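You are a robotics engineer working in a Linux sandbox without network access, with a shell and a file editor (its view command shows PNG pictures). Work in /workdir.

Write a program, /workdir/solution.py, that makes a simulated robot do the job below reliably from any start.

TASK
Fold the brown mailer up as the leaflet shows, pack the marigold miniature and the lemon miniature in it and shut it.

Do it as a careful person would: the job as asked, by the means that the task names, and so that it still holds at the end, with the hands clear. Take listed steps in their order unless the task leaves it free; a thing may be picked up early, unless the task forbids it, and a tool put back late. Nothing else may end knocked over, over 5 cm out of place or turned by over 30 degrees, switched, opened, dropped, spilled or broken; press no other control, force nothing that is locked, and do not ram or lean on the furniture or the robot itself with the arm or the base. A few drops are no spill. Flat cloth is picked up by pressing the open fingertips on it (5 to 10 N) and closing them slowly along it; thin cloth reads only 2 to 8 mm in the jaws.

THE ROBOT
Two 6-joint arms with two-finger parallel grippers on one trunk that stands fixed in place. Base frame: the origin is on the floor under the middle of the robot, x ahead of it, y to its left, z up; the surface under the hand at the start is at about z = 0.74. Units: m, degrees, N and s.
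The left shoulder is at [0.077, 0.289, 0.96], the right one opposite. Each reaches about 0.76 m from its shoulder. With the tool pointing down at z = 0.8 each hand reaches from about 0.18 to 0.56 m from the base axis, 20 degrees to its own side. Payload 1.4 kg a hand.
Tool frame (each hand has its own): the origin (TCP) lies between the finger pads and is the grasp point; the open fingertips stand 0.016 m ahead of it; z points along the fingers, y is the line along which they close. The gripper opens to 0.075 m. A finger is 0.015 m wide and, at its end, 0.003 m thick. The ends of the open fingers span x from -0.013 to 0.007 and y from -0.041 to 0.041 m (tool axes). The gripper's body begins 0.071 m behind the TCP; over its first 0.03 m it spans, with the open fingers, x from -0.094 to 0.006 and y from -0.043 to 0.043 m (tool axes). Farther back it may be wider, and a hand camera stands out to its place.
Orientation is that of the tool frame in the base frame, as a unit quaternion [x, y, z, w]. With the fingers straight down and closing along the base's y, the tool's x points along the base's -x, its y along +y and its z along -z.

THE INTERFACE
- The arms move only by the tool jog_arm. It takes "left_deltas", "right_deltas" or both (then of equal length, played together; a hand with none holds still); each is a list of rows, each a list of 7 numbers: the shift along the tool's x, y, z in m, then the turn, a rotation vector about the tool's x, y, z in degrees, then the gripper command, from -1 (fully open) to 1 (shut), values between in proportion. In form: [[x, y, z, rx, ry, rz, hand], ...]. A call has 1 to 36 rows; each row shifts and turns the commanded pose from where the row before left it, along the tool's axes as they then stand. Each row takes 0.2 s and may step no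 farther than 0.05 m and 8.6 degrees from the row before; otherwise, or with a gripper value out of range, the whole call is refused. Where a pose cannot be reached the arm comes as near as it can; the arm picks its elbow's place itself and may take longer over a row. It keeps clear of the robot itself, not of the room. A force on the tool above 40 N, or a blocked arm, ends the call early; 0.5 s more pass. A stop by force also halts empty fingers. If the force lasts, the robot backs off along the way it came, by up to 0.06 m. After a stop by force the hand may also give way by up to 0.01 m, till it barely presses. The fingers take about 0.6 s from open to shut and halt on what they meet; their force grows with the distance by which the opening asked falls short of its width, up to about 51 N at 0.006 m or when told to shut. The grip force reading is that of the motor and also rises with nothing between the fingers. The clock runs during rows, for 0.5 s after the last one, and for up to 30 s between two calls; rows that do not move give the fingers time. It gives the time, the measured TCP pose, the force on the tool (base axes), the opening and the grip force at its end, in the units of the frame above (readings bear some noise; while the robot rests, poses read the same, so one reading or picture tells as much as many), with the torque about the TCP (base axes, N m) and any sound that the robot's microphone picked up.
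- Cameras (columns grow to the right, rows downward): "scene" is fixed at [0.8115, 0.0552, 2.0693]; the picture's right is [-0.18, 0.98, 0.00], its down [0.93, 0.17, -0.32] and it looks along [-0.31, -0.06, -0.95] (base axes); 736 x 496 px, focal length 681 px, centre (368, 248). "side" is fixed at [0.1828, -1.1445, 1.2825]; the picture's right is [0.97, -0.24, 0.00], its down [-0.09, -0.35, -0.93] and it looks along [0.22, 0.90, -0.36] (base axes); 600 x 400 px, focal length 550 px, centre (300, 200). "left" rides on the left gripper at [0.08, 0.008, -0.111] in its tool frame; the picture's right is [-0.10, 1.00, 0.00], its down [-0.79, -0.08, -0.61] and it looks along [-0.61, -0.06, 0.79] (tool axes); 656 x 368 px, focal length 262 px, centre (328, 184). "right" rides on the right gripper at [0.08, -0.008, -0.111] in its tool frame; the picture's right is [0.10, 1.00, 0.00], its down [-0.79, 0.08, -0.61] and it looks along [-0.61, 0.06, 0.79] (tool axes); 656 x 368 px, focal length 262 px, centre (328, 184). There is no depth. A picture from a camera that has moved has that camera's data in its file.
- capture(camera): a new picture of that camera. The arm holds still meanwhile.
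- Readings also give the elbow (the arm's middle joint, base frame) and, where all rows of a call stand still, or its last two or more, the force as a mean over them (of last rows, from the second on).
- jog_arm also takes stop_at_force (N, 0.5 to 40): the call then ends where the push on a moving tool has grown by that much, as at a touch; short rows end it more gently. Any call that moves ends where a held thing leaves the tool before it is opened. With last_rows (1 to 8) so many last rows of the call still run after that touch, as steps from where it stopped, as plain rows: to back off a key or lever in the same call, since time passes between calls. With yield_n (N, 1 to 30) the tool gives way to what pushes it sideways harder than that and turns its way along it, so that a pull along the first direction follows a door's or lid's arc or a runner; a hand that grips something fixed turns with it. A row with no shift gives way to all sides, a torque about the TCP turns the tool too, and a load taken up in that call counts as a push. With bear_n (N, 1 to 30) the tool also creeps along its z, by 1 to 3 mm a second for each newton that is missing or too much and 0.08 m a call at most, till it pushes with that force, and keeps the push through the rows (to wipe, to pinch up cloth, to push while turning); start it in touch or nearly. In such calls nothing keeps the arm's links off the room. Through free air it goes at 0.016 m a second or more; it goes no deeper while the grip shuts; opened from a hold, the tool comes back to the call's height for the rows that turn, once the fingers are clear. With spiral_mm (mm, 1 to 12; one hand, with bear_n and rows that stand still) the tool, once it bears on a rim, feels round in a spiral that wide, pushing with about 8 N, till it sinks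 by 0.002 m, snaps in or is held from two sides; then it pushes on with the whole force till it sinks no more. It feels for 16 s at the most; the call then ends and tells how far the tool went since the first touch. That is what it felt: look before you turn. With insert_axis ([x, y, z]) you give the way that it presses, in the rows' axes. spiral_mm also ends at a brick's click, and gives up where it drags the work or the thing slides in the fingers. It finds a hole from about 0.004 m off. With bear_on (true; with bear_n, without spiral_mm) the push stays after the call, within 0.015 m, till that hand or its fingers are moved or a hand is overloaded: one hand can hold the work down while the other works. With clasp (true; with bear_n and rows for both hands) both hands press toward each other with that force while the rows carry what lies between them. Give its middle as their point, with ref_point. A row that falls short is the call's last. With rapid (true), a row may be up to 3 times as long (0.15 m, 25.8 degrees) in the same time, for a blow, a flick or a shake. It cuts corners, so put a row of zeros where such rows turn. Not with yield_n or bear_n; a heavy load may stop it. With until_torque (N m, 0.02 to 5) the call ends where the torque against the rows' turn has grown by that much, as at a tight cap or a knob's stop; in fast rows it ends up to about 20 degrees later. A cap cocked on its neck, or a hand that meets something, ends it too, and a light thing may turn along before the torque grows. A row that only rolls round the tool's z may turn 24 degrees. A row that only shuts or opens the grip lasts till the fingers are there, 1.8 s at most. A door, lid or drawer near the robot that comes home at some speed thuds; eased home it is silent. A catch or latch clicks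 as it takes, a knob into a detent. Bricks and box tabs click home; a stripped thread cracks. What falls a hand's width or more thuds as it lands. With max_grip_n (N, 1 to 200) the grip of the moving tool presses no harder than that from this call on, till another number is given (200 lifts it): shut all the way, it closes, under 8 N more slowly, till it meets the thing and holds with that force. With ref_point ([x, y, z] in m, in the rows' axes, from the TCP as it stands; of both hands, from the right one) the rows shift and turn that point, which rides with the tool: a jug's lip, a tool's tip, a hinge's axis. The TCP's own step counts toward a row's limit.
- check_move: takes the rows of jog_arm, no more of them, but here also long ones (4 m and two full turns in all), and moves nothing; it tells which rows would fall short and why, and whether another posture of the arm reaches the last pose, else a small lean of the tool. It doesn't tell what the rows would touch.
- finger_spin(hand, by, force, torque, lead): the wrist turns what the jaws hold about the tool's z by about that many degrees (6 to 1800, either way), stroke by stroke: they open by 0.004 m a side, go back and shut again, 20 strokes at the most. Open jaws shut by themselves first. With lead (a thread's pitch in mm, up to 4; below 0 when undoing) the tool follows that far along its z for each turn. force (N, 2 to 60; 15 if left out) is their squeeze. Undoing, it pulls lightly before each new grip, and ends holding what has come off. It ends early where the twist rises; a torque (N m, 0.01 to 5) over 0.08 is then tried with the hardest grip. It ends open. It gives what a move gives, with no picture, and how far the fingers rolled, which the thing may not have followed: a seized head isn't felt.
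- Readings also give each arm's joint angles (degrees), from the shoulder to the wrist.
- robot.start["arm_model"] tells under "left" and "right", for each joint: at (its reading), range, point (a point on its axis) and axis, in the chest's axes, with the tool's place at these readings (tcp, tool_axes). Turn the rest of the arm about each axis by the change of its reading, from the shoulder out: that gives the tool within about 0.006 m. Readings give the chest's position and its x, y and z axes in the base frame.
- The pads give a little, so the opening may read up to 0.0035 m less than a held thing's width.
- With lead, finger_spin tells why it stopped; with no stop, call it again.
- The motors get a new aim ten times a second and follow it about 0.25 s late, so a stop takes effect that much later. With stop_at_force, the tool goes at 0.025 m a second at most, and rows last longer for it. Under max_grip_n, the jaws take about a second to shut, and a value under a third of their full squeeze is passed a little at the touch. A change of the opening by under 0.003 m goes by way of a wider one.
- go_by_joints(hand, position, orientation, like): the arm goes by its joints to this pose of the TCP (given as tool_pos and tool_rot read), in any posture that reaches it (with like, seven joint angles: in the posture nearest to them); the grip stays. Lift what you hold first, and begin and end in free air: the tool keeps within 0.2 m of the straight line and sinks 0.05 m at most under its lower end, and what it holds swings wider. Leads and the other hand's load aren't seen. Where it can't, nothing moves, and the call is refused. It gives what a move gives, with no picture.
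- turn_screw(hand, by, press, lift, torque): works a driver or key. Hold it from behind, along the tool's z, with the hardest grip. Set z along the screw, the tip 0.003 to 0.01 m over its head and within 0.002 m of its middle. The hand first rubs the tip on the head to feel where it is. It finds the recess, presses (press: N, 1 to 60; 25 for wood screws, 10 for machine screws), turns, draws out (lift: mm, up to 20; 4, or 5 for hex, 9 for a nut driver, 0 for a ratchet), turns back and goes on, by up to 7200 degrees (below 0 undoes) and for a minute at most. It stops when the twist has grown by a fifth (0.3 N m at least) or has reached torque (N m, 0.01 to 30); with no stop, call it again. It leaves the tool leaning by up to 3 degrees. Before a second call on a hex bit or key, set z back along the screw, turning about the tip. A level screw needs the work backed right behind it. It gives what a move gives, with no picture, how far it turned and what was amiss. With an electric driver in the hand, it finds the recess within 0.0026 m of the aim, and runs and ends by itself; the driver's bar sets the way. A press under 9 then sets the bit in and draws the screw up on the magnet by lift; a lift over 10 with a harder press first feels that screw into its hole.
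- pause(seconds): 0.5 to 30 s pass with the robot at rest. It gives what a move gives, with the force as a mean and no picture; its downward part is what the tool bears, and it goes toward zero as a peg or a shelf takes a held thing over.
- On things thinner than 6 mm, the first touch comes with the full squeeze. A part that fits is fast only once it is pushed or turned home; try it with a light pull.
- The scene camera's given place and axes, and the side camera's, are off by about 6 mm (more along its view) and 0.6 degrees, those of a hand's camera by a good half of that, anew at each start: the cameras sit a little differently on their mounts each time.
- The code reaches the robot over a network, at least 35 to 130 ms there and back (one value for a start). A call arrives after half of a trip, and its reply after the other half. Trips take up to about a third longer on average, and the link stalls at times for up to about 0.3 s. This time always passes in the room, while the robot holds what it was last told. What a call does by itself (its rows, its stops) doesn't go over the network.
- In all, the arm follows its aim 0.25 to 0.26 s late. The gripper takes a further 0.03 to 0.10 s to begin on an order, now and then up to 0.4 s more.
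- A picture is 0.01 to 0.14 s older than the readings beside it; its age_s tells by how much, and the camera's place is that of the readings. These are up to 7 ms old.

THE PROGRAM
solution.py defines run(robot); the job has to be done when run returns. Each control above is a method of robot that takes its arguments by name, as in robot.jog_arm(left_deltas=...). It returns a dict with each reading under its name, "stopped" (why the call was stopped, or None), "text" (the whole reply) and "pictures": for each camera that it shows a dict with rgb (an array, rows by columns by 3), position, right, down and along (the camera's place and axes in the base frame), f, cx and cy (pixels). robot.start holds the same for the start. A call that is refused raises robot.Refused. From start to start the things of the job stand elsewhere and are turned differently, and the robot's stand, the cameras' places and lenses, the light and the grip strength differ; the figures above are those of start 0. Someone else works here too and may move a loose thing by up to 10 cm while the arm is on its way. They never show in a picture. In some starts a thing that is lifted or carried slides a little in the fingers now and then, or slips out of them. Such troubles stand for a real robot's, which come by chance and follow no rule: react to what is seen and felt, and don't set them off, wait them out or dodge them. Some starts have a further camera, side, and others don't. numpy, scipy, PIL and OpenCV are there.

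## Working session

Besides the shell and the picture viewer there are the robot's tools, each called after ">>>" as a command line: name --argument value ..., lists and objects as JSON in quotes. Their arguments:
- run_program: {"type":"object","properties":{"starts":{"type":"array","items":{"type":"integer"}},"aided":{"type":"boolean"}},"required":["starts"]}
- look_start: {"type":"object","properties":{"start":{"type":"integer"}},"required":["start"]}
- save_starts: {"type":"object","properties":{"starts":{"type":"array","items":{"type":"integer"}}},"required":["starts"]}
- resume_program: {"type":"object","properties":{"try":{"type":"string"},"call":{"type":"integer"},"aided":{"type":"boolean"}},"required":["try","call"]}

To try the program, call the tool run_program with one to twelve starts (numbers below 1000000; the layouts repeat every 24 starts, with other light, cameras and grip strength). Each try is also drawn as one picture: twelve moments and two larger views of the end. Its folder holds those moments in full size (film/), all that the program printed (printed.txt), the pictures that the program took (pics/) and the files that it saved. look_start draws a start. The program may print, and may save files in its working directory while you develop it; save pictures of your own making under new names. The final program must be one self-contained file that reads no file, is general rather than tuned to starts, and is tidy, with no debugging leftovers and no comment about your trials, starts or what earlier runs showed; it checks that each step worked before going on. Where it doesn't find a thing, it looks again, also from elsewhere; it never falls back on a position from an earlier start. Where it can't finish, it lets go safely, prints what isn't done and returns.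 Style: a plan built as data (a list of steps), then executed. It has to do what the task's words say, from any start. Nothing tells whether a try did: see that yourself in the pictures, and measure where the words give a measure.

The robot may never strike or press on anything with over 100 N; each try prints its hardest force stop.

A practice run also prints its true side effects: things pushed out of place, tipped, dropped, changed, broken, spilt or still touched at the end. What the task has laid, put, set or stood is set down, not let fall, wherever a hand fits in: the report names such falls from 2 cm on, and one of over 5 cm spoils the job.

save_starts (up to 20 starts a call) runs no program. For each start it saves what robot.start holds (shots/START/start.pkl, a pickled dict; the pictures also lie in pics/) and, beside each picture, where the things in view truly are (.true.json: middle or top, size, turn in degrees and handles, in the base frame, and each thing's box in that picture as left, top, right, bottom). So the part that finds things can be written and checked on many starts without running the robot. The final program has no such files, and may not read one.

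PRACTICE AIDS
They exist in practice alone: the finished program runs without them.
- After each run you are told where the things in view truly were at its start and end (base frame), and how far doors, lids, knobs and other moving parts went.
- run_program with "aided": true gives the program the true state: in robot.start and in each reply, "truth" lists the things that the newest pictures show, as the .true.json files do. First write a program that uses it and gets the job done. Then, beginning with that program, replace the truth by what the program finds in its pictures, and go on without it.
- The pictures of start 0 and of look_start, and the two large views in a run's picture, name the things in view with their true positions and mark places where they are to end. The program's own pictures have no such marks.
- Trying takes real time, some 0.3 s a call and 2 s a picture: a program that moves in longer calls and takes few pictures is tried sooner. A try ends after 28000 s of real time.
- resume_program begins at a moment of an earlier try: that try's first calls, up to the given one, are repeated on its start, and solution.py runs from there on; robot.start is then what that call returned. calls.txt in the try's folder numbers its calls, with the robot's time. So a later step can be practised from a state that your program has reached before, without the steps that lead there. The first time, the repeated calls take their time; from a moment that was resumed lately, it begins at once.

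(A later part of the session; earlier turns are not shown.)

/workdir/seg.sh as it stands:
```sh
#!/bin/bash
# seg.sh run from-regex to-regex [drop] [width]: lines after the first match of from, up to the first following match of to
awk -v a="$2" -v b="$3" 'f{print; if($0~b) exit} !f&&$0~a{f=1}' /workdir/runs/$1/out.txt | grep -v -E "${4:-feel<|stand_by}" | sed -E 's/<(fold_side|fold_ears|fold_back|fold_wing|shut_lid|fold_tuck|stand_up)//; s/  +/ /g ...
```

```bash
cd /workdir; ./seg.sh 073_start0 "== .* 8 fold_side" "^Trouble"; echo;  ./seg.sh 073_start5 "== .* 8 fold_side" "^Trouble"
```

```text
[333 577s] hold_inside: L=10 l(46 -20 21.9) F(2 -4 1)
[338 584s] hold_down<hold_inside: box(1 2 0 t0) l(40 -10 1.2) F(-0 2 13)
[342 587s] nudge_back: r(105 113 94.6) F(-0 11 -2)
[343 590s] nudge_back: B=89 L=16 rw=7 r(105 47 101.3) F(1 9 -2)
[344 593s] nudge_back: L=11 rw=1 ro=0 rt=-0 r(201 21 91.5) F(2 7 -2)
[345 596s] nudge_front: r(73 -90 39.0) F(3 -3 4)
[346 598s] nudge_front: F=91 r(71 -59 38.8) F(3 -8 6)
[347 602s] nudge_front: r(190 -28 92.2) F(-1 -7 0)
[352 605s] lift_side: r(229 3 82.4) F(1 -6 -0)
[353 606s] lift_edge<lift_side: r(216 2 33.8) F(0 -2 2)
[360 614s] lift_edge<lift_side: r(202 -0 -1.6) F(11 -3 4)
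[361 617s] lift_edge<lift_side: r(203 0 -1.5) F(3 7 5)
[362 621s] lift_edge<lift_side: ro=29 rt=27 ri=14 r(163 2 76.9) F(-0 1 -4)
[363 625s] lift_edge<lift_side wait: 
[364 628s] lift_edge<lift_side: ro=10 rt=10 ri=1 r(236 -0 51.8) F(-0 -2 2)
[369 631s] raise_side: rt=10 r(222 -9 16.8) F(-2 -5 2)
[370 633s] raise_side: rt=15 ri=4 r(182 -11 12.8) F(2 5 -3)
[371 636s] raise_side: L=6 rw=4 ro=72 rt=-3 ri=-4 box(-8 1 0 t0) r(109 -13 71.7) F(13 6 0)
[372 639s] raise_side wait: box(-8 1 0 t0)
[373 641s] raise_side: ro=37 rt=4 ri=1 box(-9 1 0 t0) r(176 -8 51.6) F(-2 -6 1)
[378 645s] roll_side: ro=7 rt=31 ri=19 r(197 -16 38.0) F(1 -7 3) o50.3
[379 646s] grip<roll_side: ro=22 rt=8 ri=2 r(195 -8 38.8) F(0 -4 2) o50.3
[380 649s] roll_side: ro=64 r(103 -10 83.5) F(1 5 -2) o50.3
[381 651s] roll_side: rw=1 ro=75 rt=-8 ri=-5 r(86 -9 67.4) F(9 -3 2) o50.5
[382 653s] roll_side: ro=64 rt=6 ri=4 box(-6 5 4 t0) r(85 -4 50.2) F(7 -2 2) o50.7
[383 655s] roll_side: B=83 ro=74 rt=10 box(-7 4 3 t0) r(83 -12 31.9) F(6 -5 7) o36.5
[384 657s] roll_side: rt=19 ri=1 box(-7 4 3 t0) r(94 -12 28.4) F(1 -5 31) o21.1
 STOP: stopped in row 3 (right hand): the held thing left the tool; the commanded pose is now the measured one
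[385 658s] roll_side: F=88 ro=85 rt=3 box(-7 4 3 t0) r(89 -12 32.6) F(4 -8 14) o9.0
 STOP: stopped in row 2 (right hand): the force on the tool passed its limit at 48 N (the readings are from after the stop); the c
[386 659s] roll_side: box(-7 5 3 t0) l(45 -6 4.5) F(3 -3 6) r(89 -12 32.9) F(4 -7 12) o9.0
Trouble in trying to roll and lock the right wall: stopped in row 2 (right hand): the force on the tool passed its limit at 48 N (

[299 522s] hold_inside: l(43 -20 20.4) F(3 -4 2)
[303 527s] hold_down<hold_inside: rt=10 l(43 -9 1.9) F(-2 1 13)
[307 530s] nudge_back: rt=13 r(106 107 89.4) F(1 11 -1)
[308 533s] nudge_back: B=91 L=10 rw=7 ro=0 r(104 47 100.4) F(1 7 -2)
[309 536s] nudge_back: L=6 rw=1 rt=-0 r(199 22 92.6) F(2 7 -1)
[310 539s] nudge_front: r(74 -90 42.2) F(2 -3 3)
[311 541s] nudge_front: F=91 r(72 -59 40.1) F(2 -7 6)
[312 544s] nudge_front: r(190 -26 93.0) F(-1 -5 -0)
[317 547s] lift_side: r(229 6 84.1) F(1 -6 0)
[318 549s] lift_edge<lift_side: r(215 4 32.9) F(2 -6 1)
[325 557s] lift_edge<lift_side: r(200 0 -0.9) F(9 -4 1)
[326 559s] lift_edge<lift_side: box(-2 -1 0 t0) r(201 0 -1.1) F(9 -8 3)
[327 564s] lift_edge<lift_side: box(-2 -1 0 t0) r(157 3 77.8) F(-1 2 -4)
[328 567s] lift_edge<lift_side wait: box(-2 -1 0 t0)
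[329 570s] lift_edge<lift_side: box(-2 -1 0 t0) r(233 -1 53.2) F(-2 -5 2)
[334 574s] lift_side: rt=-0 r(227 -0 81.0) F(2 -7 1)
[335 575s] lift_edge<lift_side: r(215 -1 30.9) F(3 -6 1)
[342 583s] lift_edge<lift_side: r(201 0 -1.0) F(13 -7 5)
[343 585s] lift_edge<lift_side: r(202 0 -0.9) F(6 -3 4)
[344 589s] lift_edge<lift_side: ro=31 rt=22 ri=12 r(163 2 77.8) F(-1 3 -3)
[345 593s] lift_edge<lift_side wait: 
[346 596s] lift_edge<lift_side: ro=11 rt=7 ri=-0 r(236 0 53.2) F(-1 -0 2)
Trouble in trying to roll and lock the right wall: the right outer crease stands at 7 degrees
```

```bash
cd /workdir; for s in 0 1 2 3 5 7 9 16; do echo "## $s"; awk '/== .* 7 fold_ears/{f=1} f' runs/073_start$s/out.txt | grep -E "nudge_back|raise_side|lift_edge.*[lr]o=|^Trouble|== .* 8|heard" | grep -E " [BL]=| [lr]o=|^Trouble|^==|heard" | sed -E 's/<(fold_side|lift_side)//; s/ [0-9]+s\]/]/; s/ (l|r)\([^)]*\)//; s/box\([^)]*\)//; s/^== .*/--right/; s/^Trouble.*wall: (.{20}).*/!!\1/; s/nudge_back/nb/; s/raise_side/rs/; s/lift_edge/le/; s/ +/ /g; s/\[[0-9]+\] //; s/ *>> .*heard.*/CLICK/' | tr '\n' '|' | cut -c1-1000; echo; done
```

```text
## 0
--right|nb: B=92 L=13 lo=0 F(1 7 -1)|nb: B=85 lt=-1 F(3 8 -2)|le: lo=5 lt=7 F(-3 6 -2)|le: lo=0 lt=13 li=4 F(12 -7 5)|le: L=10 lo=33 lt=23 li=10 F(-0 -0 -3)|le: lo=13 lt=9 li=0 F(-0 0 3)|rs: lo=83 F(0 6 -3)|rs: lo=44 lt=11 li=1 F(-1 -5 1)|CLICK|--right|nb: B=89 L=16 rw=7 F(1 9 -2)|nb: L=11 rw=1 ro=0 rt=-0 F(2 7 -2)|le: ro=29 rt=27 ri=14 F(-0 1 -4)|le: ro=10 rt=10 ri=1 F(-0 -2 2)|rs: L=6 rw=4 ro=72 rt=-3 ri=-4 F(13 6 0)|rs: ro=37 rt=4 ri=1 F(-2 -6 1)|!!stopped in row 2 (ri|!!the left hand cannot|!!the left hand cannot|--right|--right|--right|

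## 1
--right|nb: B=92 L=8 lw=6 F(0 7 -2)|nb: B=84 L=5 lw=1 F(2 6 -2)|le: lo=35 lt=16 li=11 F(-1 1 -4)|le: lo=14 lt=4 li=0 F(1 -1 2)|rs: lo=84 li=5 F(-0 5 -3)|rs: lo=45 lt=6 li=1 F(-1 -5 2)|CLICK|--right|nb: B=91 L=10 rw=13 F(1 9 -1)|nb: L=4 rw=1 ro=0 rt=-0 F(2 7 -1)|le: ro=32 rt=23 ri=12 F(-2 7 -2)|le: ro=11 rt=8 ri=0 F(0 -1 2)|rs: L=1 ro=72 rt=-2 ri=-4 F(14 5 0)|rs: ro=36 rt=4 ri=1 F(-1 -6 2)|!!stopped in row 4 (ri|!!the left hand cannot|CLICK|!!the left hand cannot|--right|--right|--right|

## 2
--right|nb: B=92 lw=4 lo=0 F(0 8 -2)|nb: B=86 lw=1 lt=-1 F(1 6 -2)|le: lo=32 lt=22 li=12 F(-1 3 -2)|le: lo=12 lt=7 li=0 F(-0 -0 3)|rs: lo=8 lt=16 li=7 F(4 -5 5)|rs: lo=84 F(1 -1 -1)|rs: lo=44 lt=9 li=1 F(-0 -6 2)|CLICK|--right|!!the right hand canno|!!a pose was out of re|!!the right hand canno|--right|

## 3
--right|nb: B=92 L=10 lw=6 lo=0 F(2 8 -2)|nb: B=84 L=7 lw=1 lt=-1 F(2 6 -2)|le: lo=33 lt=19 li=11 F(-2 8 -2)|le: lo=13 lt=6 li=0 F(-1 -0 3)|rs: lo=16 lt=9 F(4 5 -3)|rs: lfe=89 lo=83 lt=12 li=5 F(-0 5 -2)|rs: lfe=86 lo=44 lt=7 li=1 F(-2 -6 2)|CLICK|--right|nb: B=90 L=11 rw=6 F(0 8 -1)|nb: L=6 rw=1 ro=0 rt=-0 F(2 9 -2)|le: ro=29 rt=24 ri=13 F(0 1 -4)|le: ro=10 rt=9 ri=-0 F(0 0 2)|rs: ro=13 rt=14 ri=4 F(3 6 -3)|rs: L=2 rw=5 ro=72 rt=-2 ri=-4 F(12 5 -0)|rs: rw=1 ro=36 rt=4 ri=1 F(-1 -5 2)|!!stopped in row 5 (ri|!!stopped in row 19 (l|nb: L=11 rw=8 F(-0 8 -2)|nb: L=6 rw=1 F(1 8 -2)|!!stopped in row 4 (ri|--right|--right|--right|

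## 5
--right|nb: B=92 L=11 lw=8 lo=0 F(1 8 -2)|nb: B=84 L=6 lw=1 lt=-1 F(2 7 -2)|le: lo=32 lt=20 li=11 F(-2 3 -3)|le: lo=13 lt=6 li=0 F(-1 -1 2)|rs: lo=82 lt=13 li=5 F(-1 5 -2)|rs: lo=43 lt=8 li=1 F(-2 -6 1)|CLICK|--right|nb: B=91 L=10 rw=7 ro=0 F(1 7 -2)|nb: L=6 rw=1 rt=-0 F(2 7 -1)|le: ro=31 rt=22 ri=12 F(-1 3 -3)|le: ro=11 rt=7 ri=-0 F(-1 -0 2)|!!the right outer crea|!!stopped in row 10 (l|!!stopped in row 20 (l|--right|--right|--right|

## 7
--right|nb: B=92 L=12 lw=6 lo=0 F(1 8 -2)|nb: B=84 L=9 lw=1 lt=-0 F(-0 9 -2)|le: lo=32 lt=22 li=12 F(-0 1 -3)|le: lo=12 lt=7 li=-0 F(0 1 3)|rs: lo=84 F(0 6 -2)|rs: lo=44 lt=9 li=1 F(-1 -7 2)|CLICK|--right|!!the right hand canno|!!stopped in row 1 (le|nb: B=91 L=13 rw=7 F(-1 9 -3)|nb: L=9 rw=1 F(1 9 -2)|le: ro=4 rt=9 F(-1 -0 -4)|le: ro=-0 rt=14 ri=5 F(12 -2 5)|le: ro=29 rt=29 ri=12 F(1 -1 -3)|le: ro=10 rt=12 ri=2 F(-1 0 2)|rs: L=5 rw=4 ro=72 rt=-0 ri=-6 F(13 6 1)|rs: ro=36 rt=9 ri=1 F(-0 -7 2)|!!stopped in row 12 (l|--right|--right|--right|

## 9
--right|nb: B=92 L=11 lw=7 lo=0 F(1 8 -1)|nb: B=84 L=6 lw=1 lt=-1 F(1 7 -1)|le: lo=30 lt=24 li=12 F(-0 3 -4)|le: lo=11 lt=8 li=0 F(-0 -1 2)|rs: lo=15 lt=12 F(2 7 -3)|rs: lo=82 lt=16 li=5 F(-0 7 -3)|rs: lo=43 lt=10 li=1 F(-1 -6 1)|CLICK|--right|nb: B=91 L=10 rw=7 F(1 9 -2)|nb: L=6 rw=1 ro=0 rt=-0 F(2 8 -2)|le: ro=31 rt=22 ri=13 F(-0 3 -2)|le: ro=11 rt=7 ri=-0 F(-1 -0 3)|!!the right outer crea|!!stopped in row 1 (le|nb: L=11 rw=9 F(-0 8 -2)|nb: L=6 rw=1 F(2 7 -2)|rs: ro=14 rt=10 F(2 4 -2)|rs: L=3 ro=74 rt=-6 ri=-5 F(9 7 -0)|rs: ro=37 rt=2 ri=1 F(-1 -6 1)|CLICK|--right|Trouble in trying to pack the marigold miniature: the marigold miniature is not in the tray|Trouble in trying to pack the marigold miniature: the marigold miniature is nowhere to be seen|Trouble in trying to pack the marigold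 miniature: the marigold miniature is nowhere to be seen|--right|--right|--right|

## 16
--right|nb: lo=5 lt=-13 F(-1 7 -2)|nb: B=92 L=7 lw=9 lo=0 F(1 9 -3)|nb: B=84 L=1 lw=2 lt=-1 F(2 7 -2)|le: lo=32 lt=20 li=12 F(1 0 -3)|le: lo=12 lt=7 li=0 F(-0 -1 3)|rs: lo=83 lt=13 F(0 7 -3)|rs: lo=44 lt=8 F(-1 -5 2)|CLICK|--right|nb: B=91 L=8 rw=9 F(0 9 -3)|nb: L=1 rw=1 F(2 7 -2)|le: ro=32 rt=22 ri=12 F(1 -1 -3)|le: ro=12 rt=7 ri=0 F(0 1 2)|rs: rbe=89 ro=82 rt=14 ri=5 F(0 6 -2)|rs: ro=44 rt=9 ri=1 F(-2 -5 2)|CLICK|--right|Trouble in trying to pack the marigold miniature: the jaws do not hold the miniature|--right|
```

```bash
cd /workdir; ls; wc -l src/*.py; cat src/1_arm.py
```

```text
avg.py
build.py
dev
fitarm.py
fitkp.py
geo.py
last.sh
mont.py
o.sh
off
pics
runs
s.sh
seg.sh
shots
solution.py
src
start0
survey.py
top.py
v
z.py
  357 src/1_arm.py
   75 src/2_mailer.py
  207 src/3_see.py
   89 src/4_watch.py
  380 src/5_fold.py
  179 src/6_pack.py
  179 src/7_lid.py
   61 src/8_job.py
 1527 total
"""Fold the brown mailer, pack the two miniatures in it and shut it.

Places on the mailer are in millimetres in its own frame: u runs along it, v toward the lid and z up
from the table. For the left hand u is mirrored, so one set of moves serves both sides.
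"""
import re
from collections import namedtuple
from contextlib import contextmanager

import cv2
import numpy as np
from scipy.ndimage import map_coordinates
from scipy.optimize import least_squares
from scipy.spatial.transform import Rotation

TABLE = 0.74


class Trouble(Exception):
    """A move did not go as meant."""


class Slip(Trouble):
    """What the jaws carried has left them."""


# ---------------------------------------------------------------- geometry

def vec(*numbers):
    return np.array(numbers, float)


def unit(v):
    return np.asarray(v, float) / np.linalg.norm(v)


def cos_sin(degrees):
    return np.cos(np.radians(degrees)), np.sin(np.radians(degrees))


def wrap(degrees):
    return (degrees + 180) % 360 - 180


def turn_by(rotvec):
    """The matrix of a rotation vector in degrees."""
    return cv2.Rodrigues(np.radians(np.asarray(rotvec, float)))[0]


def turn_of(matrix):
    """The rotation vector, in degrees, of a matrix."""
    return np.degrees(Rotation.from_matrix(matrix).as_rotvec())


def yawed(degrees):
    return turn_by([0, 0, degrees])


def attitude(lean_u, lean_v, heading):
    """Tool axes: fingers down, camera toward the heading, and then the wrist leant toward +u and +v."""
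    return turn_by([-lean_v, lean_u, 0]) @ yawed(heading) @ np.diag([1.0, -1, -1])


class Frame(dict):
    """A place on the table: x, y and yaw."""

    @property
    def centre(self):
        return vec(self["x"], self["y"], TABLE)

    @property
    def axes(self):
        return yawed(self["yaw"])

    def toward(self, goal, share):
        return Frame(x=self["x"] + share * (goal["x"] - self["x"]), y=self["y"] + share * (goal["y"] - self["y"]),
                     yaw=self["yaw"] + share * wrap(goal["yaw"] - self["yaw"]))

    def near(self, other, distance, degrees):
        return np.linalg.norm(other.centre - self.centre) < distance and abs(wrap(other["yaw"] - self["yaw"])) < degrees


# ---------------------------------------------------------------- the arms

LIMITS = np.array([[-148, 173], [-88, 118], [34, 175], [-88, 88], [2, 178], [-118, 118]], float)
STIFFNESS = vec(300, 450, 250, 13, 15, 15)           # N m per radian
FRICTION = vec(0.08, 0.2, 0.12, 0.58, 0.62, 0.65)    # degrees that a joint trails its command
PLAY = vec(0.1, 0.07, 0.04, 0.12, 0.16, 0.15)        # degrees that it trails its own reading
SAG = vec(0, 0, 0.11, 0.45, 0.42, 0)                 # degrees per N m that it gives unseen
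LINKS = np.array([[0.02, 0, 0], [0, 0, 0.264], [-0.06, 0, 0.245], [0, 0, 0.0733], [0, 0, 0], [0.044, 0, 0.167]])
TIP = vec(0, 0, 0.016)

Arm = namedtuple("Arm", "position axes joints joint_axes")


def forward(sign, q):
    """The arm's pose at the joint angles q; sign is 1 for the left arm and -1 for the right."""
    local = np.array([[0, 0, -sign], [0, 1, 0], [0, 1, 0], [0, 1, 0], [-sign, 0, 0], [0, 0, -sign]], float)
    position, axes, joints, joint_axes = vec(0.06, sign * 0.3, 0.96), np.eye(3), [], []
    for axis, angle, link in zip(local, q - vec(0, 0, 0, 0, 90, 0), LINKS):
        joints.append(position)
        joint_axes.append(axes @ axis)
        axes = axes @ turn_by(axis * angle)
        position = position + axes @ link
    return Arm(position, axes, np.array(joints), np.array(joint_axes))


def inverse(sign, position, axes):
    """Joint angles for a tool pose; they lie beyond the limits where it is out of reach."""
    wrist = position - axes @ LINKS[5] - vec(0.06, sign * 0.3, 0.96)
    azimuth = np.degrees(np.arctan2(wrist[1], wrist[0]))
    local = yawed(-azimuth) @ axes
    sway = np.degrees(np.arcsin(-local[1, 2]))
    pitch = np.degrees(np.arctan2(local[0, 2], local[2, 2])) % 360
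    rest = (turn_by([0, pitch, 0]) @ turn_by([sway, 0, 0])).T @ local
    roll = np.degrees(np.arctan2(rest[1, 0], rest[0, 0]))
    c, s = cos_sin(pitch)
    out, up = np.hypot(wrist[0], wrist[1]) - 0.02 - 0.0733 * s, wrist[2] - 0.0733 * c
    upper, fore, span = 0.264, np.hypot(0.06, 0.245), np.hypot(out, up)
    bend = np.arccos(np.clip((span ** 2 - upper ** 2 - fore ** 2) / (2 * upper * fore), -1, 1))
    shoulder = np.degrees(np.arctan2(out, up) - np.arctan2(fore * np.sin(bend), upper + fore * np.cos(bend)))
    elbow = np.degrees(bend + np.arctan2(0.06, 0.245))
    return vec(-sign * azimuth, shoulder, elbow, pitch - shoulder - elbow, 90 - sign * sway, -sign * roll)


def torques(arm, point, force):
    return (np.cross(point - arm.joints, force) * arm.joint_axes).sum(1)


def sag(sign, q):
    """How far the arm's weight bends each joint beyond its reading."""
    arm = forward(sign, q)
    masses = ((0.9, arm.joints[2:4].mean(0), 3), (0.8, arm.joints[3] / 4 + arm.joints[4] * 3 / 4, 4),
              (0.7, arm.position + arm.axes @ vec(-0.035, 0, -0.09), 6))
    return SAG * sum(torques(arm, point, vec(0, 0, -9.81 * mass)) * (np.arange(6) < n) for mass, point, n in masses)


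# A fingertip place in the frame that the hand works in. lean: see attitude; gap: the opening; jaw: 1 or -1 puts the
# inner or outer fingertip there instead of their middle; push: the force to exert there, in N.
At = namedtuple("At", "u v z lean gap jaw push", defaults=(0, 0, (0, 0, 0)))
Pose = namedtuple("Pose", "position axes gap")

FAST, BRISK, SLOW, CREEP = 0.035, 0.02, 0.008, 0.005    # metres in a row


class Link:
    """The robot and its latest readings."""

    def __init__(self, robot):
        self.robot, self.readings, self.clicks, self.hands = robot, dict(robot.start), 0, []

    def call(self, control, **arguments):
        try:
            reply = getattr(self.robot, control)(**arguments)
        except self.robot.Refused as refusal:
            raise Trouble(str(refusal))
        self.readings.update(reply)
        self.clicks += reply["text"].count("click")
        return reply

    def wait(self, seconds):
        self.call("pause", seconds=seconds)

    def play(self, paths, carrying=False, **options):
        """Lead each hand through its list of poses, one pose a row, all hands together."""
        for hand, poses in paths.items():
            if min(map(hand.margin, poses)) < 0:
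                raise Trouble(f"the {hand.name} hand cannot reach that far")
        while paths:
            length = min(36, max(map(len, paths.values())))
            paths = {hand: poses + poses[-1:] * (length - len(poses)) for hand, poses in paths.items()}
            rows = {hand.name + "_deltas": [hand.row_to(pose) for pose in poses[:length]] for hand, poses in paths.items()}
            reply = self.call("jog_arm", **rows, **options)
            stop = reply["stopped"] or ("a pose was out of reach" if "out of reach" in reply["text"] else "")
            if not stop:
                paths = {hand: poses[length:] for hand, poses in paths.items() if poses[length:]}
            elif "held thing" in stop and not carrying:    # card that springs from the jaws; both hands must aim anew
                row = re.search(r"row (\d+)", stop)
                paths = {hand: paths[hand][int(row[1]) - 1 if row else 0:] if hand in paths else [hand.wanted] * 2 for hand in self.hands}
                for hand, poses in paths.items():
                    hand.sent, hand.wanted = hand.reading, poses[0]
            else:
                for hand in self.hands:
                    hand.start_afresh()
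                raise Slip(stop) if "held thing" in stop else Trouble(stop)


class Hand:
    """One arm, moved by where its fingers truly are rather than by where they are read."""

    def __init__(self, link, name, frame):
        self.link, self.name, self.frame = link, name, frame
        self.sign = 1 if name == "left" else -1
        self.offsets, self.shift, self.mount = np.zeros(6), np.zeros(3), np.zeros(6)    # from calibration
        self.gap = 75
        self.start_afresh()
        link.hands.append(self)

    def start_afresh(self):
        self.drag = np.zeros(6)    # -1 to 1: the way that each joint last moved
        self.trim = np.zeros(3)
        self.sent = self.reading
        self.wanted = self.pose

    @property
    def reading(self):
        readings = self.link.readings
        return vec(*readings[self.name + "_tool_pos"]), Rotation.from_quat(readings[self.name + "_tool_rot"]).as_matrix()

    @property
    def joints(self):
        """The joint angles, corrected for all but the calibration."""
        q = inverse(self.sign, *self.reading)
        return q + sag(self.sign, q) - PLAY * self.drag

    @property
    def arm(self):
        arm = forward(self.sign, self.joints + self.offsets)
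        return arm._replace(position=arm.position + self.shift, joints=arm.joints + self.shift)

    @property
    def pose(self):
        return Pose(*self.arm[:2], self.gap)

    @property
    def opening(self):
        return 1000 * self.link.readings[self.name + "_opening"]

    @property
    def force(self):
        return vec(*self.link.readings[self.name + "_ft_force"])

    @property
    def fingertips(self):
        pose = self.pose
        return pose.position + pose.axes @ TIP

    @property
    def tip(self):
        """The fingertips' place in the frame that the hand works in."""
        return 1000 * self.frame.axes.T @ (self.fingertips - self.frame.centre) * vec(-self.sign, 1, 1)

    def joints_for(self, pose):
        return inverse(self.sign, pose.position + self.trim - self.shift, pose.axes) - self.offsets

    def margin(self, place):
        """Degrees left to the nearest joint limit there; below 0 it is out of reach."""
        q = self.joints_for(self.pose_at(place))
        return min((q - LIMITS[:, 0]).min(), (LIMITS[:, 1] - q).min())

    def row_to(self, pose):
        """The row that brings the fingers to a pose, leading them by what friction and weight hold back."""
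        q = self.joints_for(pose)
        self.drag = np.clip(self.drag + 1.5 * (q - self.joints_for(self.wanted)) / FRICTION, -1, 1)
        position, axes = forward(self.sign, q - sag(self.sign, q) + (FRICTION + PLAY) * self.drag)[:2]
        before, before_axes = self.sent
        shift, turn = before_axes.T @ (position - before), turn_of(before_axes.T @ axes)
        share = 1 / max(1, np.linalg.norm(shift) / 0.048, np.linalg.norm(turn) / 8.3)
        self.sent = before + before_axes @ shift * share, before_axes @ turn_by(turn * share)
        self.wanted, self.gap = pose, pose.gap
        return [float(number) for number in (*shift * share, *turn * share, 1 - 2 * pose.gap / 75)]

    def pose_at(self, at, frame=None):
        if isinstance(at, Pose):
            return at
        side, frame = -self.sign, frame or self.frame
        lean_u, lean_v, heading = at.lean
        axes = frame.axes @ attitude(side * lean_u, lean_v, heading if side > 0 else 180 - heading)
        tip = frame.centre + frame.axes @ vec(side * at.u, at.v, at.z) / 1000
        position = tip - axes @ (TIP + vec(0, side * at.jaw * at.gap / 2000, 0))
        return self.pushing(Pose(position, axes, at.gap), frame.axes @ (vec(*at.push) * vec(side, 1, 1)))

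    def swung(self, at, pivot, rotvec):
        """The pose at a place after a turn about a pivot; the push is not turned."""
        mirror, axes = vec(-self.sign, 1, 1), self.frame.axes
        pose, pivot = self.pose_at(at._replace(push=(0, 0, 0))), self.frame.centre + axes @ (pivot * mirror) / 1000
        turn = turn_by(axes @ (-self.sign * mirror * rotvec))
        return self.pushing(Pose(pivot + turn @ (pose.position - pivot), turn @ pose.axes, at.gap), axes @ (mirror * at.push))

    @contextmanager
    def working_in(self, frame):
        usual, self.frame = self.frame, frame
        try:
            yield
        finally:
            self.frame = usual

    def pushing(self, pose, force):
        """The pose to ask for so that the fingertips, held at the given one, exert the force."""
        if not np.any(force):
            return pose
        q = inverse(self.sign, pose.position - self.shift, pose.axes)
        load = torques(forward(self.sign, q), pose.position + pose.axes @ TIP - self.shift, force)
        arm = forward(self.sign, q + np.degrees(load / STIFFNESS))
        return Pose(arm.position + self.shift, arm.axes, pose.gap)

    def upright(self, tip, force=0, heading=180, gap=0):
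        """The pose with the fingertips at a point of the robot's frame that leans least toward the shoulder."""
        inward = unit(vec(0.06, self.sign * 0.3) - tip[:2])
        for lean in range(0, 50, 2):
            axes = attitude(*lean * inward, heading)
            pose = Pose(tip - axes @ TIP, axes, gap)
            if self.margin(pose) > 6:
                break
        return self.pushing(pose, force)

    def path(self, places, step, turn=6):
        """Poses along straight lines through the places; the tool turns the way that the joints allow."""
        poses, last = [], self.wanted
        for goal in map(self.pose_at, places):
            q0, q1 = (inverse(self.sign, pose.position - self.shift, pose.axes) for pose in (last, goal))
            sweep = [forward(self.sign, q0 + (q1 - q0) * t).axes for t in np.linspace(0, 1, 7)]
            swing = 6 * max(np.linalg.norm(turn_of(a.T @ b)) for a, b in zip(sweep, sweep[1:]))
            shift = goal.position - last.position
            n = int(np.ceil(max(np.linalg.norm(shift) / step, swing / turn, 0.5)))
            poses += [Pose(last.position + shift * t, forward(self.sign, q0 + (q1 - q0) * t).axes, goal.gap)
                      for t in np.arange(1, n + 1) / n]
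            last = goal
        return poses

    def go(self, *places, step=BRISK, turn=6, **options):
        self.link.play({self: self.path(places, step, turn)}, **options)

    def settle(self):
        """In free air: trim away what the fingertips still miss their place by."""
        wanted = self.wanted
        miss = wanted.position + wanted.axes @ TIP - self.fingertips
        self.trim = self.trim + miss
        self.wanted = wanted._replace(position=wanted.position - miss)

    def grip(self, gap, **options):
        self.link.play({self: [self.wanted._replace(gap=gap)] * 4}, **options)

    def check_pinch(self):
        if self.opening < 0.4:
            raise Trouble("the jaws caught no card")

    def feel(self, u, v, lean, gap=0, level=0):
        """Lower the fingertips till they bear on something at about that level; gives the height to ask for to just touch it."""
        self.go(At(u, v, level + 15, lean, gap), step=0.012)
        self.settle()
        self.go(At(u, v, level + 8, lean, gap), step=CREEP)
        free, droop = self.force[2], self.tip[2] - level - 8
        for z in level + np.arange(3.5, -9, -2.2):
            self.go(At(u, v, z, lean, gap), step=CREEP)
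            load, short = self.force[2] - free, self.tip[2] - droop - z
            if load > 3 or (load > 1 and short > 1):
                return z + max(short, 0) + 0.1 * load
        raise Trouble("felt nothing under the fingers")

    def hold_down(self, u, v, lean, gap=0, force=17):
        self.feel(u, v, lean, gap)
        self.held = At(*self.tip, lean, gap)
        self.go(self.held._replace(push=(0, 0, -force)), step=CREEP)

    def ease_off(self):
        self.go(self.held, self.held._replace(z=self.held.z + 12), step=SLOW)
```

```bash
cd /workdir; cat src/2_mailer.py src/3_see.py
```

```text
# ---------------------------------------------------------------- the mailer

def mirrored(outline):
    return [(-u, v) for u, v in reversed(outline)]


def symmetric(outline):
    return outline + mirrored(outline)


# parent: the panel that it hangs on; hinge: a point of the crease; axis: about which it folds up
Panel = namedtuple("Panel", "parent hinge axis outline")


def blank():
    ear = [(88.3, 55.5), (135, 55.5), (138, 59), (138, 89.5), (112, 104.5), (88.3, 105.8)]
    wing = [(82.4, 108.5), (95, 112.5), (106, 121), (116, 133), (123, 144), (128.5, 156), (128.5, 192), (82.4, 208.5)]
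    tabs = [(149.5, -51.5), (202, -48.5), (202, -41), (203.6, -39), (203.6, -18), (202, -16)]
    panels = {
        "base": Panel(None, (0, 0), (0, 0), symmetric([(90.8, -53.5), (90.8, 53.5)])),
        "front": Panel("base", (0, -53.5), (-1, 0),
                       symmetric([(0.1, -96.2), (7.4, -99.3), (10.5, -106.7), (88.3, -106.7), (88.3, -53.5)])),
        "back": Panel("base", (0, 53.5), (1, 0), symmetric([(88.3, 53.5), (88.3, 107.6)])),
        "lid": Panel("back", (0, 107.6), (1, 0), symmetric([(82.4, 107.6), (82.4, 212.1)])),
        "tuck": Panel("lid", (0, 212.1), (1, 0),
                      symmetric([(78.5, 212.1), (78.5, 242), (76.3, 249), (71.7, 255.2), (66, 259.2), (59, 261)])),
    }
    for side, sign in (("right", 1), ("left", -1)):
        for name, parent, u, outline in (
                ("front ear", "front", 88.3, [(u, -v) for u, v in reversed(ear)]),
                ("back ear", "back", 88.3, ear),
                ("wing", "lid", 82.4, wing),
                ("outer", "base", 90.8, [(90.8, -54.3), (144.9, -54.3), (144.9, 54.3), (90.8, 54.3)]),
                ("top", side + " outer", 144.9, [(144.9, -52), (149.5, -51.5), (149.5, 51.5), (144.9, 52)]),
                ("inner", side + " top", 149.5, tabs + [(u, -v) for u, v in reversed(tabs)])):
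            panels[f"{side} {name}"] = Panel(parent, (sign * u, 0), (0, -sign), outline if sign > 0 else mirrored(outline))
    return panels


def rim_of(outline, spacing=5):
    """Points along an outline, each with the outline's direction there."""
    corners, points = np.array(outline, float), []
    for a, b in zip(corners, np.roll(corners, -1, 0)):
        n = max(1, round(np.linalg.norm(b - a) / spacing))
        points += [(*(a + (b - a) * (i + 0.5) / n), *unit(b - a)) for i in range(n)]
    return np.array(points)


PANELS = blank()
RIMS = {name: rim_of(panel.outline) for name, panel in PANELS.items()}


class Mailer(Frame):
    """What is known of the mailer: x, y, yaw, the angle of each crease (0 is flat), and whether it
    is lying on its back wall and lid rather than standing on its base."""

    def __init__(self, known=()):
        super().__init__(dict.fromkeys(("x", "y", "yaw", "lying", *PANELS), 0.0), **dict(known))

    def placings(self):
        """For each panel the matrix that takes its flat (u, v, 1) into the robot's frame."""
        placed = {None: (self.axes / 1000, self.centre + vec(0, 0, 0.00075))}
        for name, panel in PANELS.items():
            axes, origin = placed[panel.parent]
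            hinge, fold = vec(*panel.hinge, 0), turn_by(vec(*panel.axis, 0) * self[name])
            if name == "base":
                hinge, fold = vec(0, 53.5, 0), turn_by([-self["lying"] * self["back"], 0, 0])
            placed[name] = axes @ fold, origin + axes @ (hinge - fold @ hinge)
        return {name: np.column_stack([placed[name][0][:, :2], placed[name][1]]) for name in PANELS}


def placed(placing, points):
    return np.asarray(points) @ placing[:, :2].T + placing[:, 2]


# ---------------------------------------------------------------- pictures

def block(xs, ys, zs):
    return np.array([(x, y, z) for x in xs for y in ys for z in zs], float) / 1000


FINGER = np.vstack([block((-7, 6), (0, 3), (16,)), block((-24, 6), (0, 8), (-10,)), block((-90, 6), (0, 22), (-71,))])
HAND_PARTS = (block((-94, 10), (-48, 48), (-68, -105)), block((-78, -10), (-34, 34), (-100, -200)))
CAMERA_PARTS = (block((72, 100), (-22, 22), (-105, -135)), block((-20, 80), (-10, 10), (-115, -130)))


class View:
    """A picture with its camera. Card tells from the grey table by warmth, the log of yellow over blue."""

    def __init__(self, picture):
        self.rgb = np.asarray(picture["rgb"])
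        self.position = vec(*picture["position"])
        self.axes = Rotation.from_matrix(np.column_stack([picture[k] for k in ("right", "down", "along")])).as_matrix()
        self.focal, self.middle = picture["f"], vec(picture["cx"], picture["cy"]) - 0.5
        self.smooth = cv2.GaussianBlur(self.rgb.astype(np.float32), (0, 0), 0.8) + 6
        self.warmth = np.log(self.smooth[..., :2].mean(2) / self.smooth[..., 2])
        self.hidden = np.zeros(self.warmth.shape, np.uint8)

    def depth(self, points):
        return (points - self.position) @ self.axes[:, 2]

    def pixels(self, points):
        local = (points - self.position) @ self.axes
        return local[..., :2] / np.maximum(local[..., 2:], 0.01) * self.focal + self.middle

    def on_plane(self, pixels, height):
        rays = np.concatenate([(pixels - self.middle) / self.focal, np.ones(pixels.shape[:-1] + (1,))], -1) @ self.axes.T
        return self.position + rays * (height - self.position[2]) / rays[..., 2:]

    @staticmethod
    def sample(image, pixels, outside=np.nan, order=1):
        return map_coordinates(image, [pixels[..., 1], pixels[..., 0]], order=order, cval=outside)

    def paint(self, image, points, value=1):
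        if (self.depth(points) > 0.01).any():
            cv2.fillPoly(image, [np.round(self.pixels(points) * 8).astype(np.int32)], value, shift=3)

    def hide(self, solids, margin=7):
        """Take no notice of what these convex solids may cover."""
        mask = np.zeros_like(self.hidden)
        for corners in solids:
            if (self.depth(corners) > 0.01).any():
                cv2.fillConvexPoly(mask, cv2.convexHull(np.clip(self.pixels(corners), -5000, 5000).astype(np.int32)), 1)
        self.hidden |= cv2.dilate(mask, np.ones((2 * margin + 1,) * 2, np.uint8))

    def silhouette(self, placings):
        """Per panel the flat rim points that lie on the mailer's silhouette, with its outward normals."""
        mask, found = np.zeros_like(self.hidden), {}
        for name, panel in PANELS.items():
            self.paint(mask, placed(placings[name], panel.outline))
        for name, rim in RIMS.items():
            points = placed(placings[name], rim[:, :2])
            pixels = self.pixels(points)
            along = self.pixels(placed(placings[name], rim[:, :2] + rim[:, 2:])) - pixels
            normals = along[:, ::-1] * [1, -1] / (np.linalg.norm(along, axis=1, keepdims=True) + 1e-9)
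            normals[self.sample(mask, pixels + 3 * normals, 2, 0) == 1] *= -1
            inside, near, far = (self.sample(mask, pixels + t * normals, 2, 0) for t in (-3, 3, 5))
            keep = (inside == 1) & (near + far == 0) & (self.sample(self.hidden, pixels, 1, 0) == 0) & (self.depth(points) > 0.03)
            if keep.any():
                found[name] = rim[keep, :2], normals[keep]
        return found

    def steps(self, pixels, normals, reach):
        """How far along each normal the card ends, and whether such an end was seen."""
        offsets = np.arange(-reach - 2, reach + 2.01, 0.5)
        line = pixels[:, None] + offsets[:, None] * normals[:, None]
        warmth, hidden = self.sample(self.warmth, line), self.sample(self.hidden, line, 1, 0)
        drop = np.nan_to_num(warmth[:, :-8] - warmth[:, 8:]) * (hidden[:, :-8] + hidden[:, 8:] == 0)
        offsets = offsets[4:-4]
        best = np.argmax(np.minimum(drop, 0.3) * (1 - 0.3 * (offsets / reach) ** 2) + 0.3 * drop, 1)
        peak = drop[np.arange(len(drop)), best]
        weights = np.maximum(drop - 0.6 * peak[:, None], 0) * (abs(offsets - offsets[best][:, None]) <= 2.5)
        return weights @ offsets / (weights.sum(1) + 1e-9), peak > 0.12


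def solids_of(hand, own_view):
    """The arm as convex solids."""
    arm, half = hand.arm, hand.opening / 2000
    parts = [FINGER * vec(1, k, 1) + vec(0, k * half, 0) for k in (1, -1)] + list(HAND_PARTS[:1] if own_view else HAND_PARTS + CAMERA_PARTS)
    solids = [part @ arm.axes.T + arm.position for part in parts]
    if not own_view:
        ball = np.vstack([block((-30, 30), (-30, 30), (-30, 30)), np.eye(3) * 0.05, np.eye(3) * -0.05])
        solids += [np.vstack([a + ball, b + ball]) for a, b in zip(arm.joints[1:4], arm.joints[2:5])]
    return solids


def robust_step(slopes, misses, seen, scale, values, spreads):
    """The change of the values that best closes the misses, and the information that these give."""
    prior, change = np.diag(1 / spreads ** 2), np.zeros(len(values))
    for _ in range(6):
        weighted = slopes.T * seen / (1 + ((misses - slopes @ change) / scale) ** 2)
        change = np.linalg.solve(weighted @ slopes + prior, weighted @ misses - prior @ values)
    return change, weighted @ slopes


def aim_camera(view, mailer, search, spreads):
    """Correct a view's camera till the mailer's outline fits. Gives the share of the outline that does,
    and the information on the camera's turn and place."""
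    placings, position, axes = mailer.placings(), view.position, view.axes

    def move(values):
        view.axes, view.position = axes @ turn_by(values[:3]), position + values[3:]

    def outline():
        found = view.silhouette(placings)
        if sum(len(normals) for _, normals in found.values()) < 40:
            raise Trouble("too little of the mailer is in view")
        return (np.vstack([placed(placings[name], points) for name, (points, _) in found.items()]),
                np.vstack([normals for _, normals in found.values()]))

    def contrast(values):
        move(values)
        pixels = view.pixels(points)
        drop = view.sample(view.warmth, pixels - 6 * normals) - view.sample(view.warmth, pixels + 6 * normals)
        return np.clip(np.nan_to_num(drop), -0.3, 0.3) @ (view.sample(view.hidden, pixels, 1, 0) == 0)

    points, normals = outline()
    swings = np.arange(-search, search + 0.1, 1.25)
    values = max((vec(a, b, c, 0, 0, 0) for a in swings for b in swings for c in swings[::3] / 2), key=contrast) if search else np.zeros(6)
    for reach in (14, 10, 7, 5, 4, 3, 3)[0 if search else 3:]:
        move(values)
        points, normals = outline()
        pixels, slopes = view.pixels(points), []
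        misses, seen = view.steps(pixels, normals, reach)
        for nudge in np.diag(spreads / 100):
            move(values + nudge)
            slopes.append(((view.pixels(points) - pixels) * normals).sum(1) / nudge.sum())
        change, information = robust_step(np.array(slopes).T, misses, seen, reach / 4, values, spreads)
        values = values + change
    move(values)
    return np.mean(seen & (abs(misses) < 1.5)), information


def find_blank(view):
    """The flat blank's place in a view, by sliding and turning its shape over the table seen from above."""
    cell, size = 0.004, 141
    xs, ys = np.arange(0.0, 0.95, cell), np.arange(-0.65, 0.65, cell)
    pixels = view.pixels(np.stack([*np.meshgrid(xs, ys, indexing="ij"), np.full((len(xs), len(ys)), TABLE)], -1))
    warmth = np.where(view.sample(view.hidden, pixels, 1, 0) == 0, view.sample(view.warmth, pixels), np.nan)
    table = np.nanpercentile(warmth[(xs > 0.36) & (xs < 0.62)][:, abs(ys) < 0.45], 25)
    cardness = np.nan_to_num(np.clip((warmth - table - 0.25) / 0.12, -1, 1)).astype(np.float32)
    found = []
    for yaw in range(-180, 180, 3):
        shape = np.zeros((size, size), np.uint8)
        for panel in PANELS.values():
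            corners = np.array(panel.outline) @ yawed(yaw)[:2, :2].T / 1000 / cell + size // 2
            cv2.fillPoly(shape, [np.round(corners[:, ::-1] * 8).astype(np.int32)], 1, shift=3)
        band = 2.0 * shape - cv2.dilate(shape, np.ones((9, 9))) - 0.75 * cv2.erode(shape, np.ones((9, 9)))
        scores = cv2.matchTemplate(cardness, band.astype(np.float32), cv2.TM_CCORR) / abs(band).sum()
        i, j = np.unravel_index(scores.argmax(), scores.shape)
        found.append((scores.max(), xs[i + size // 2], ys[j + size // 2], yaw))
    return max(found)


def fit_mailer(views, mailer, spreads, reaches=(9, 6, 4, 3, 3)):
    """Refine the named figures of the mailer on its outline. Gives the share of the outline that fits."""
    names, widths = list(spreads), vec(*spreads.values())
    prior = vec(*(mailer[name] for name in names))
    for reach in reaches:
        placings = mailer.placings()
        outlines = [(view, view.silhouette(placings)) for view in views]
        outlines = [(view, found, np.vstack([n for _, n in found.values()])) for view, found in outlines if found]
        if not outlines:
            return 0

        def project(placings):
            return [view.pixels(np.vstack([placed(placings[name], points) for name, (points, _) in found.items()]))
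                    for view, found, _ in outlines]

        pixels = project(placings)
        normals = np.vstack([normals for _, _, normals in outlines])
        misses, seen = np.hstack([view.steps(x, n, reach) for (view, _, n), x in zip(outlines, pixels)])
        slopes = [((np.vstack(project(Mailer({**mailer, name: mailer[name] + width / 100}).placings())) - np.vstack(pixels))
                   * normals).sum(1) * 100 / width for name, width in spreads.items()]
        values = vec(*(mailer[name] for name in names))
        change, _ = robust_step(np.array(slopes).T, misses, seen / 4, reach / 4, values - prior, widths)
        mailer.update(zip(names, values + change))
    return np.mean((seen > 0) & (abs(misses) < 1.5))


def camera_of(hand, joints, mounted, offsets, shift, mount):
    """Where a hand's camera truly is, given its nominal place and axes in the tool's frame."""
    arm = forward(hand.sign, joints + offsets)
    return arm.position + shift + arm.axes @ (mounted[0] + mount[:3]), arm.axes @ turn_by(mount[3:]) @ mounted[1]


def calibrate(hand, sightings):
    """Fit the arm's joint offsets, its shift and its camera's mount to where the camera was seen to be."""
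    spreads = vec(1.5, 0.3, 0.3, 3.5, 2.5, 3, 0.02, 0.015, 0.005, 0.005, 0.003, 0.005, 0.35, 0.35, 0.35)

    def misses(values):
        result = [values]
        for joints, mounted, position, axes, weight in sightings:
            p, r = camera_of(hand, joints, mounted, *np.split(values * spreads, [6, 9]))
            result.append(weight @ np.concatenate([turn_of(axes.T @ r), p - position]))
        return np.concatenate(result)

    start = np.concatenate([hand.offsets, hand.shift, hand.mount]) / spreads
    fit = least_squares(misses, start, loss="soft_l1", f_scale=2, max_nfev=12)
    hand.offsets, hand.shift, hand.mount = np.split(fit.x * spreads, [6, 9])
```

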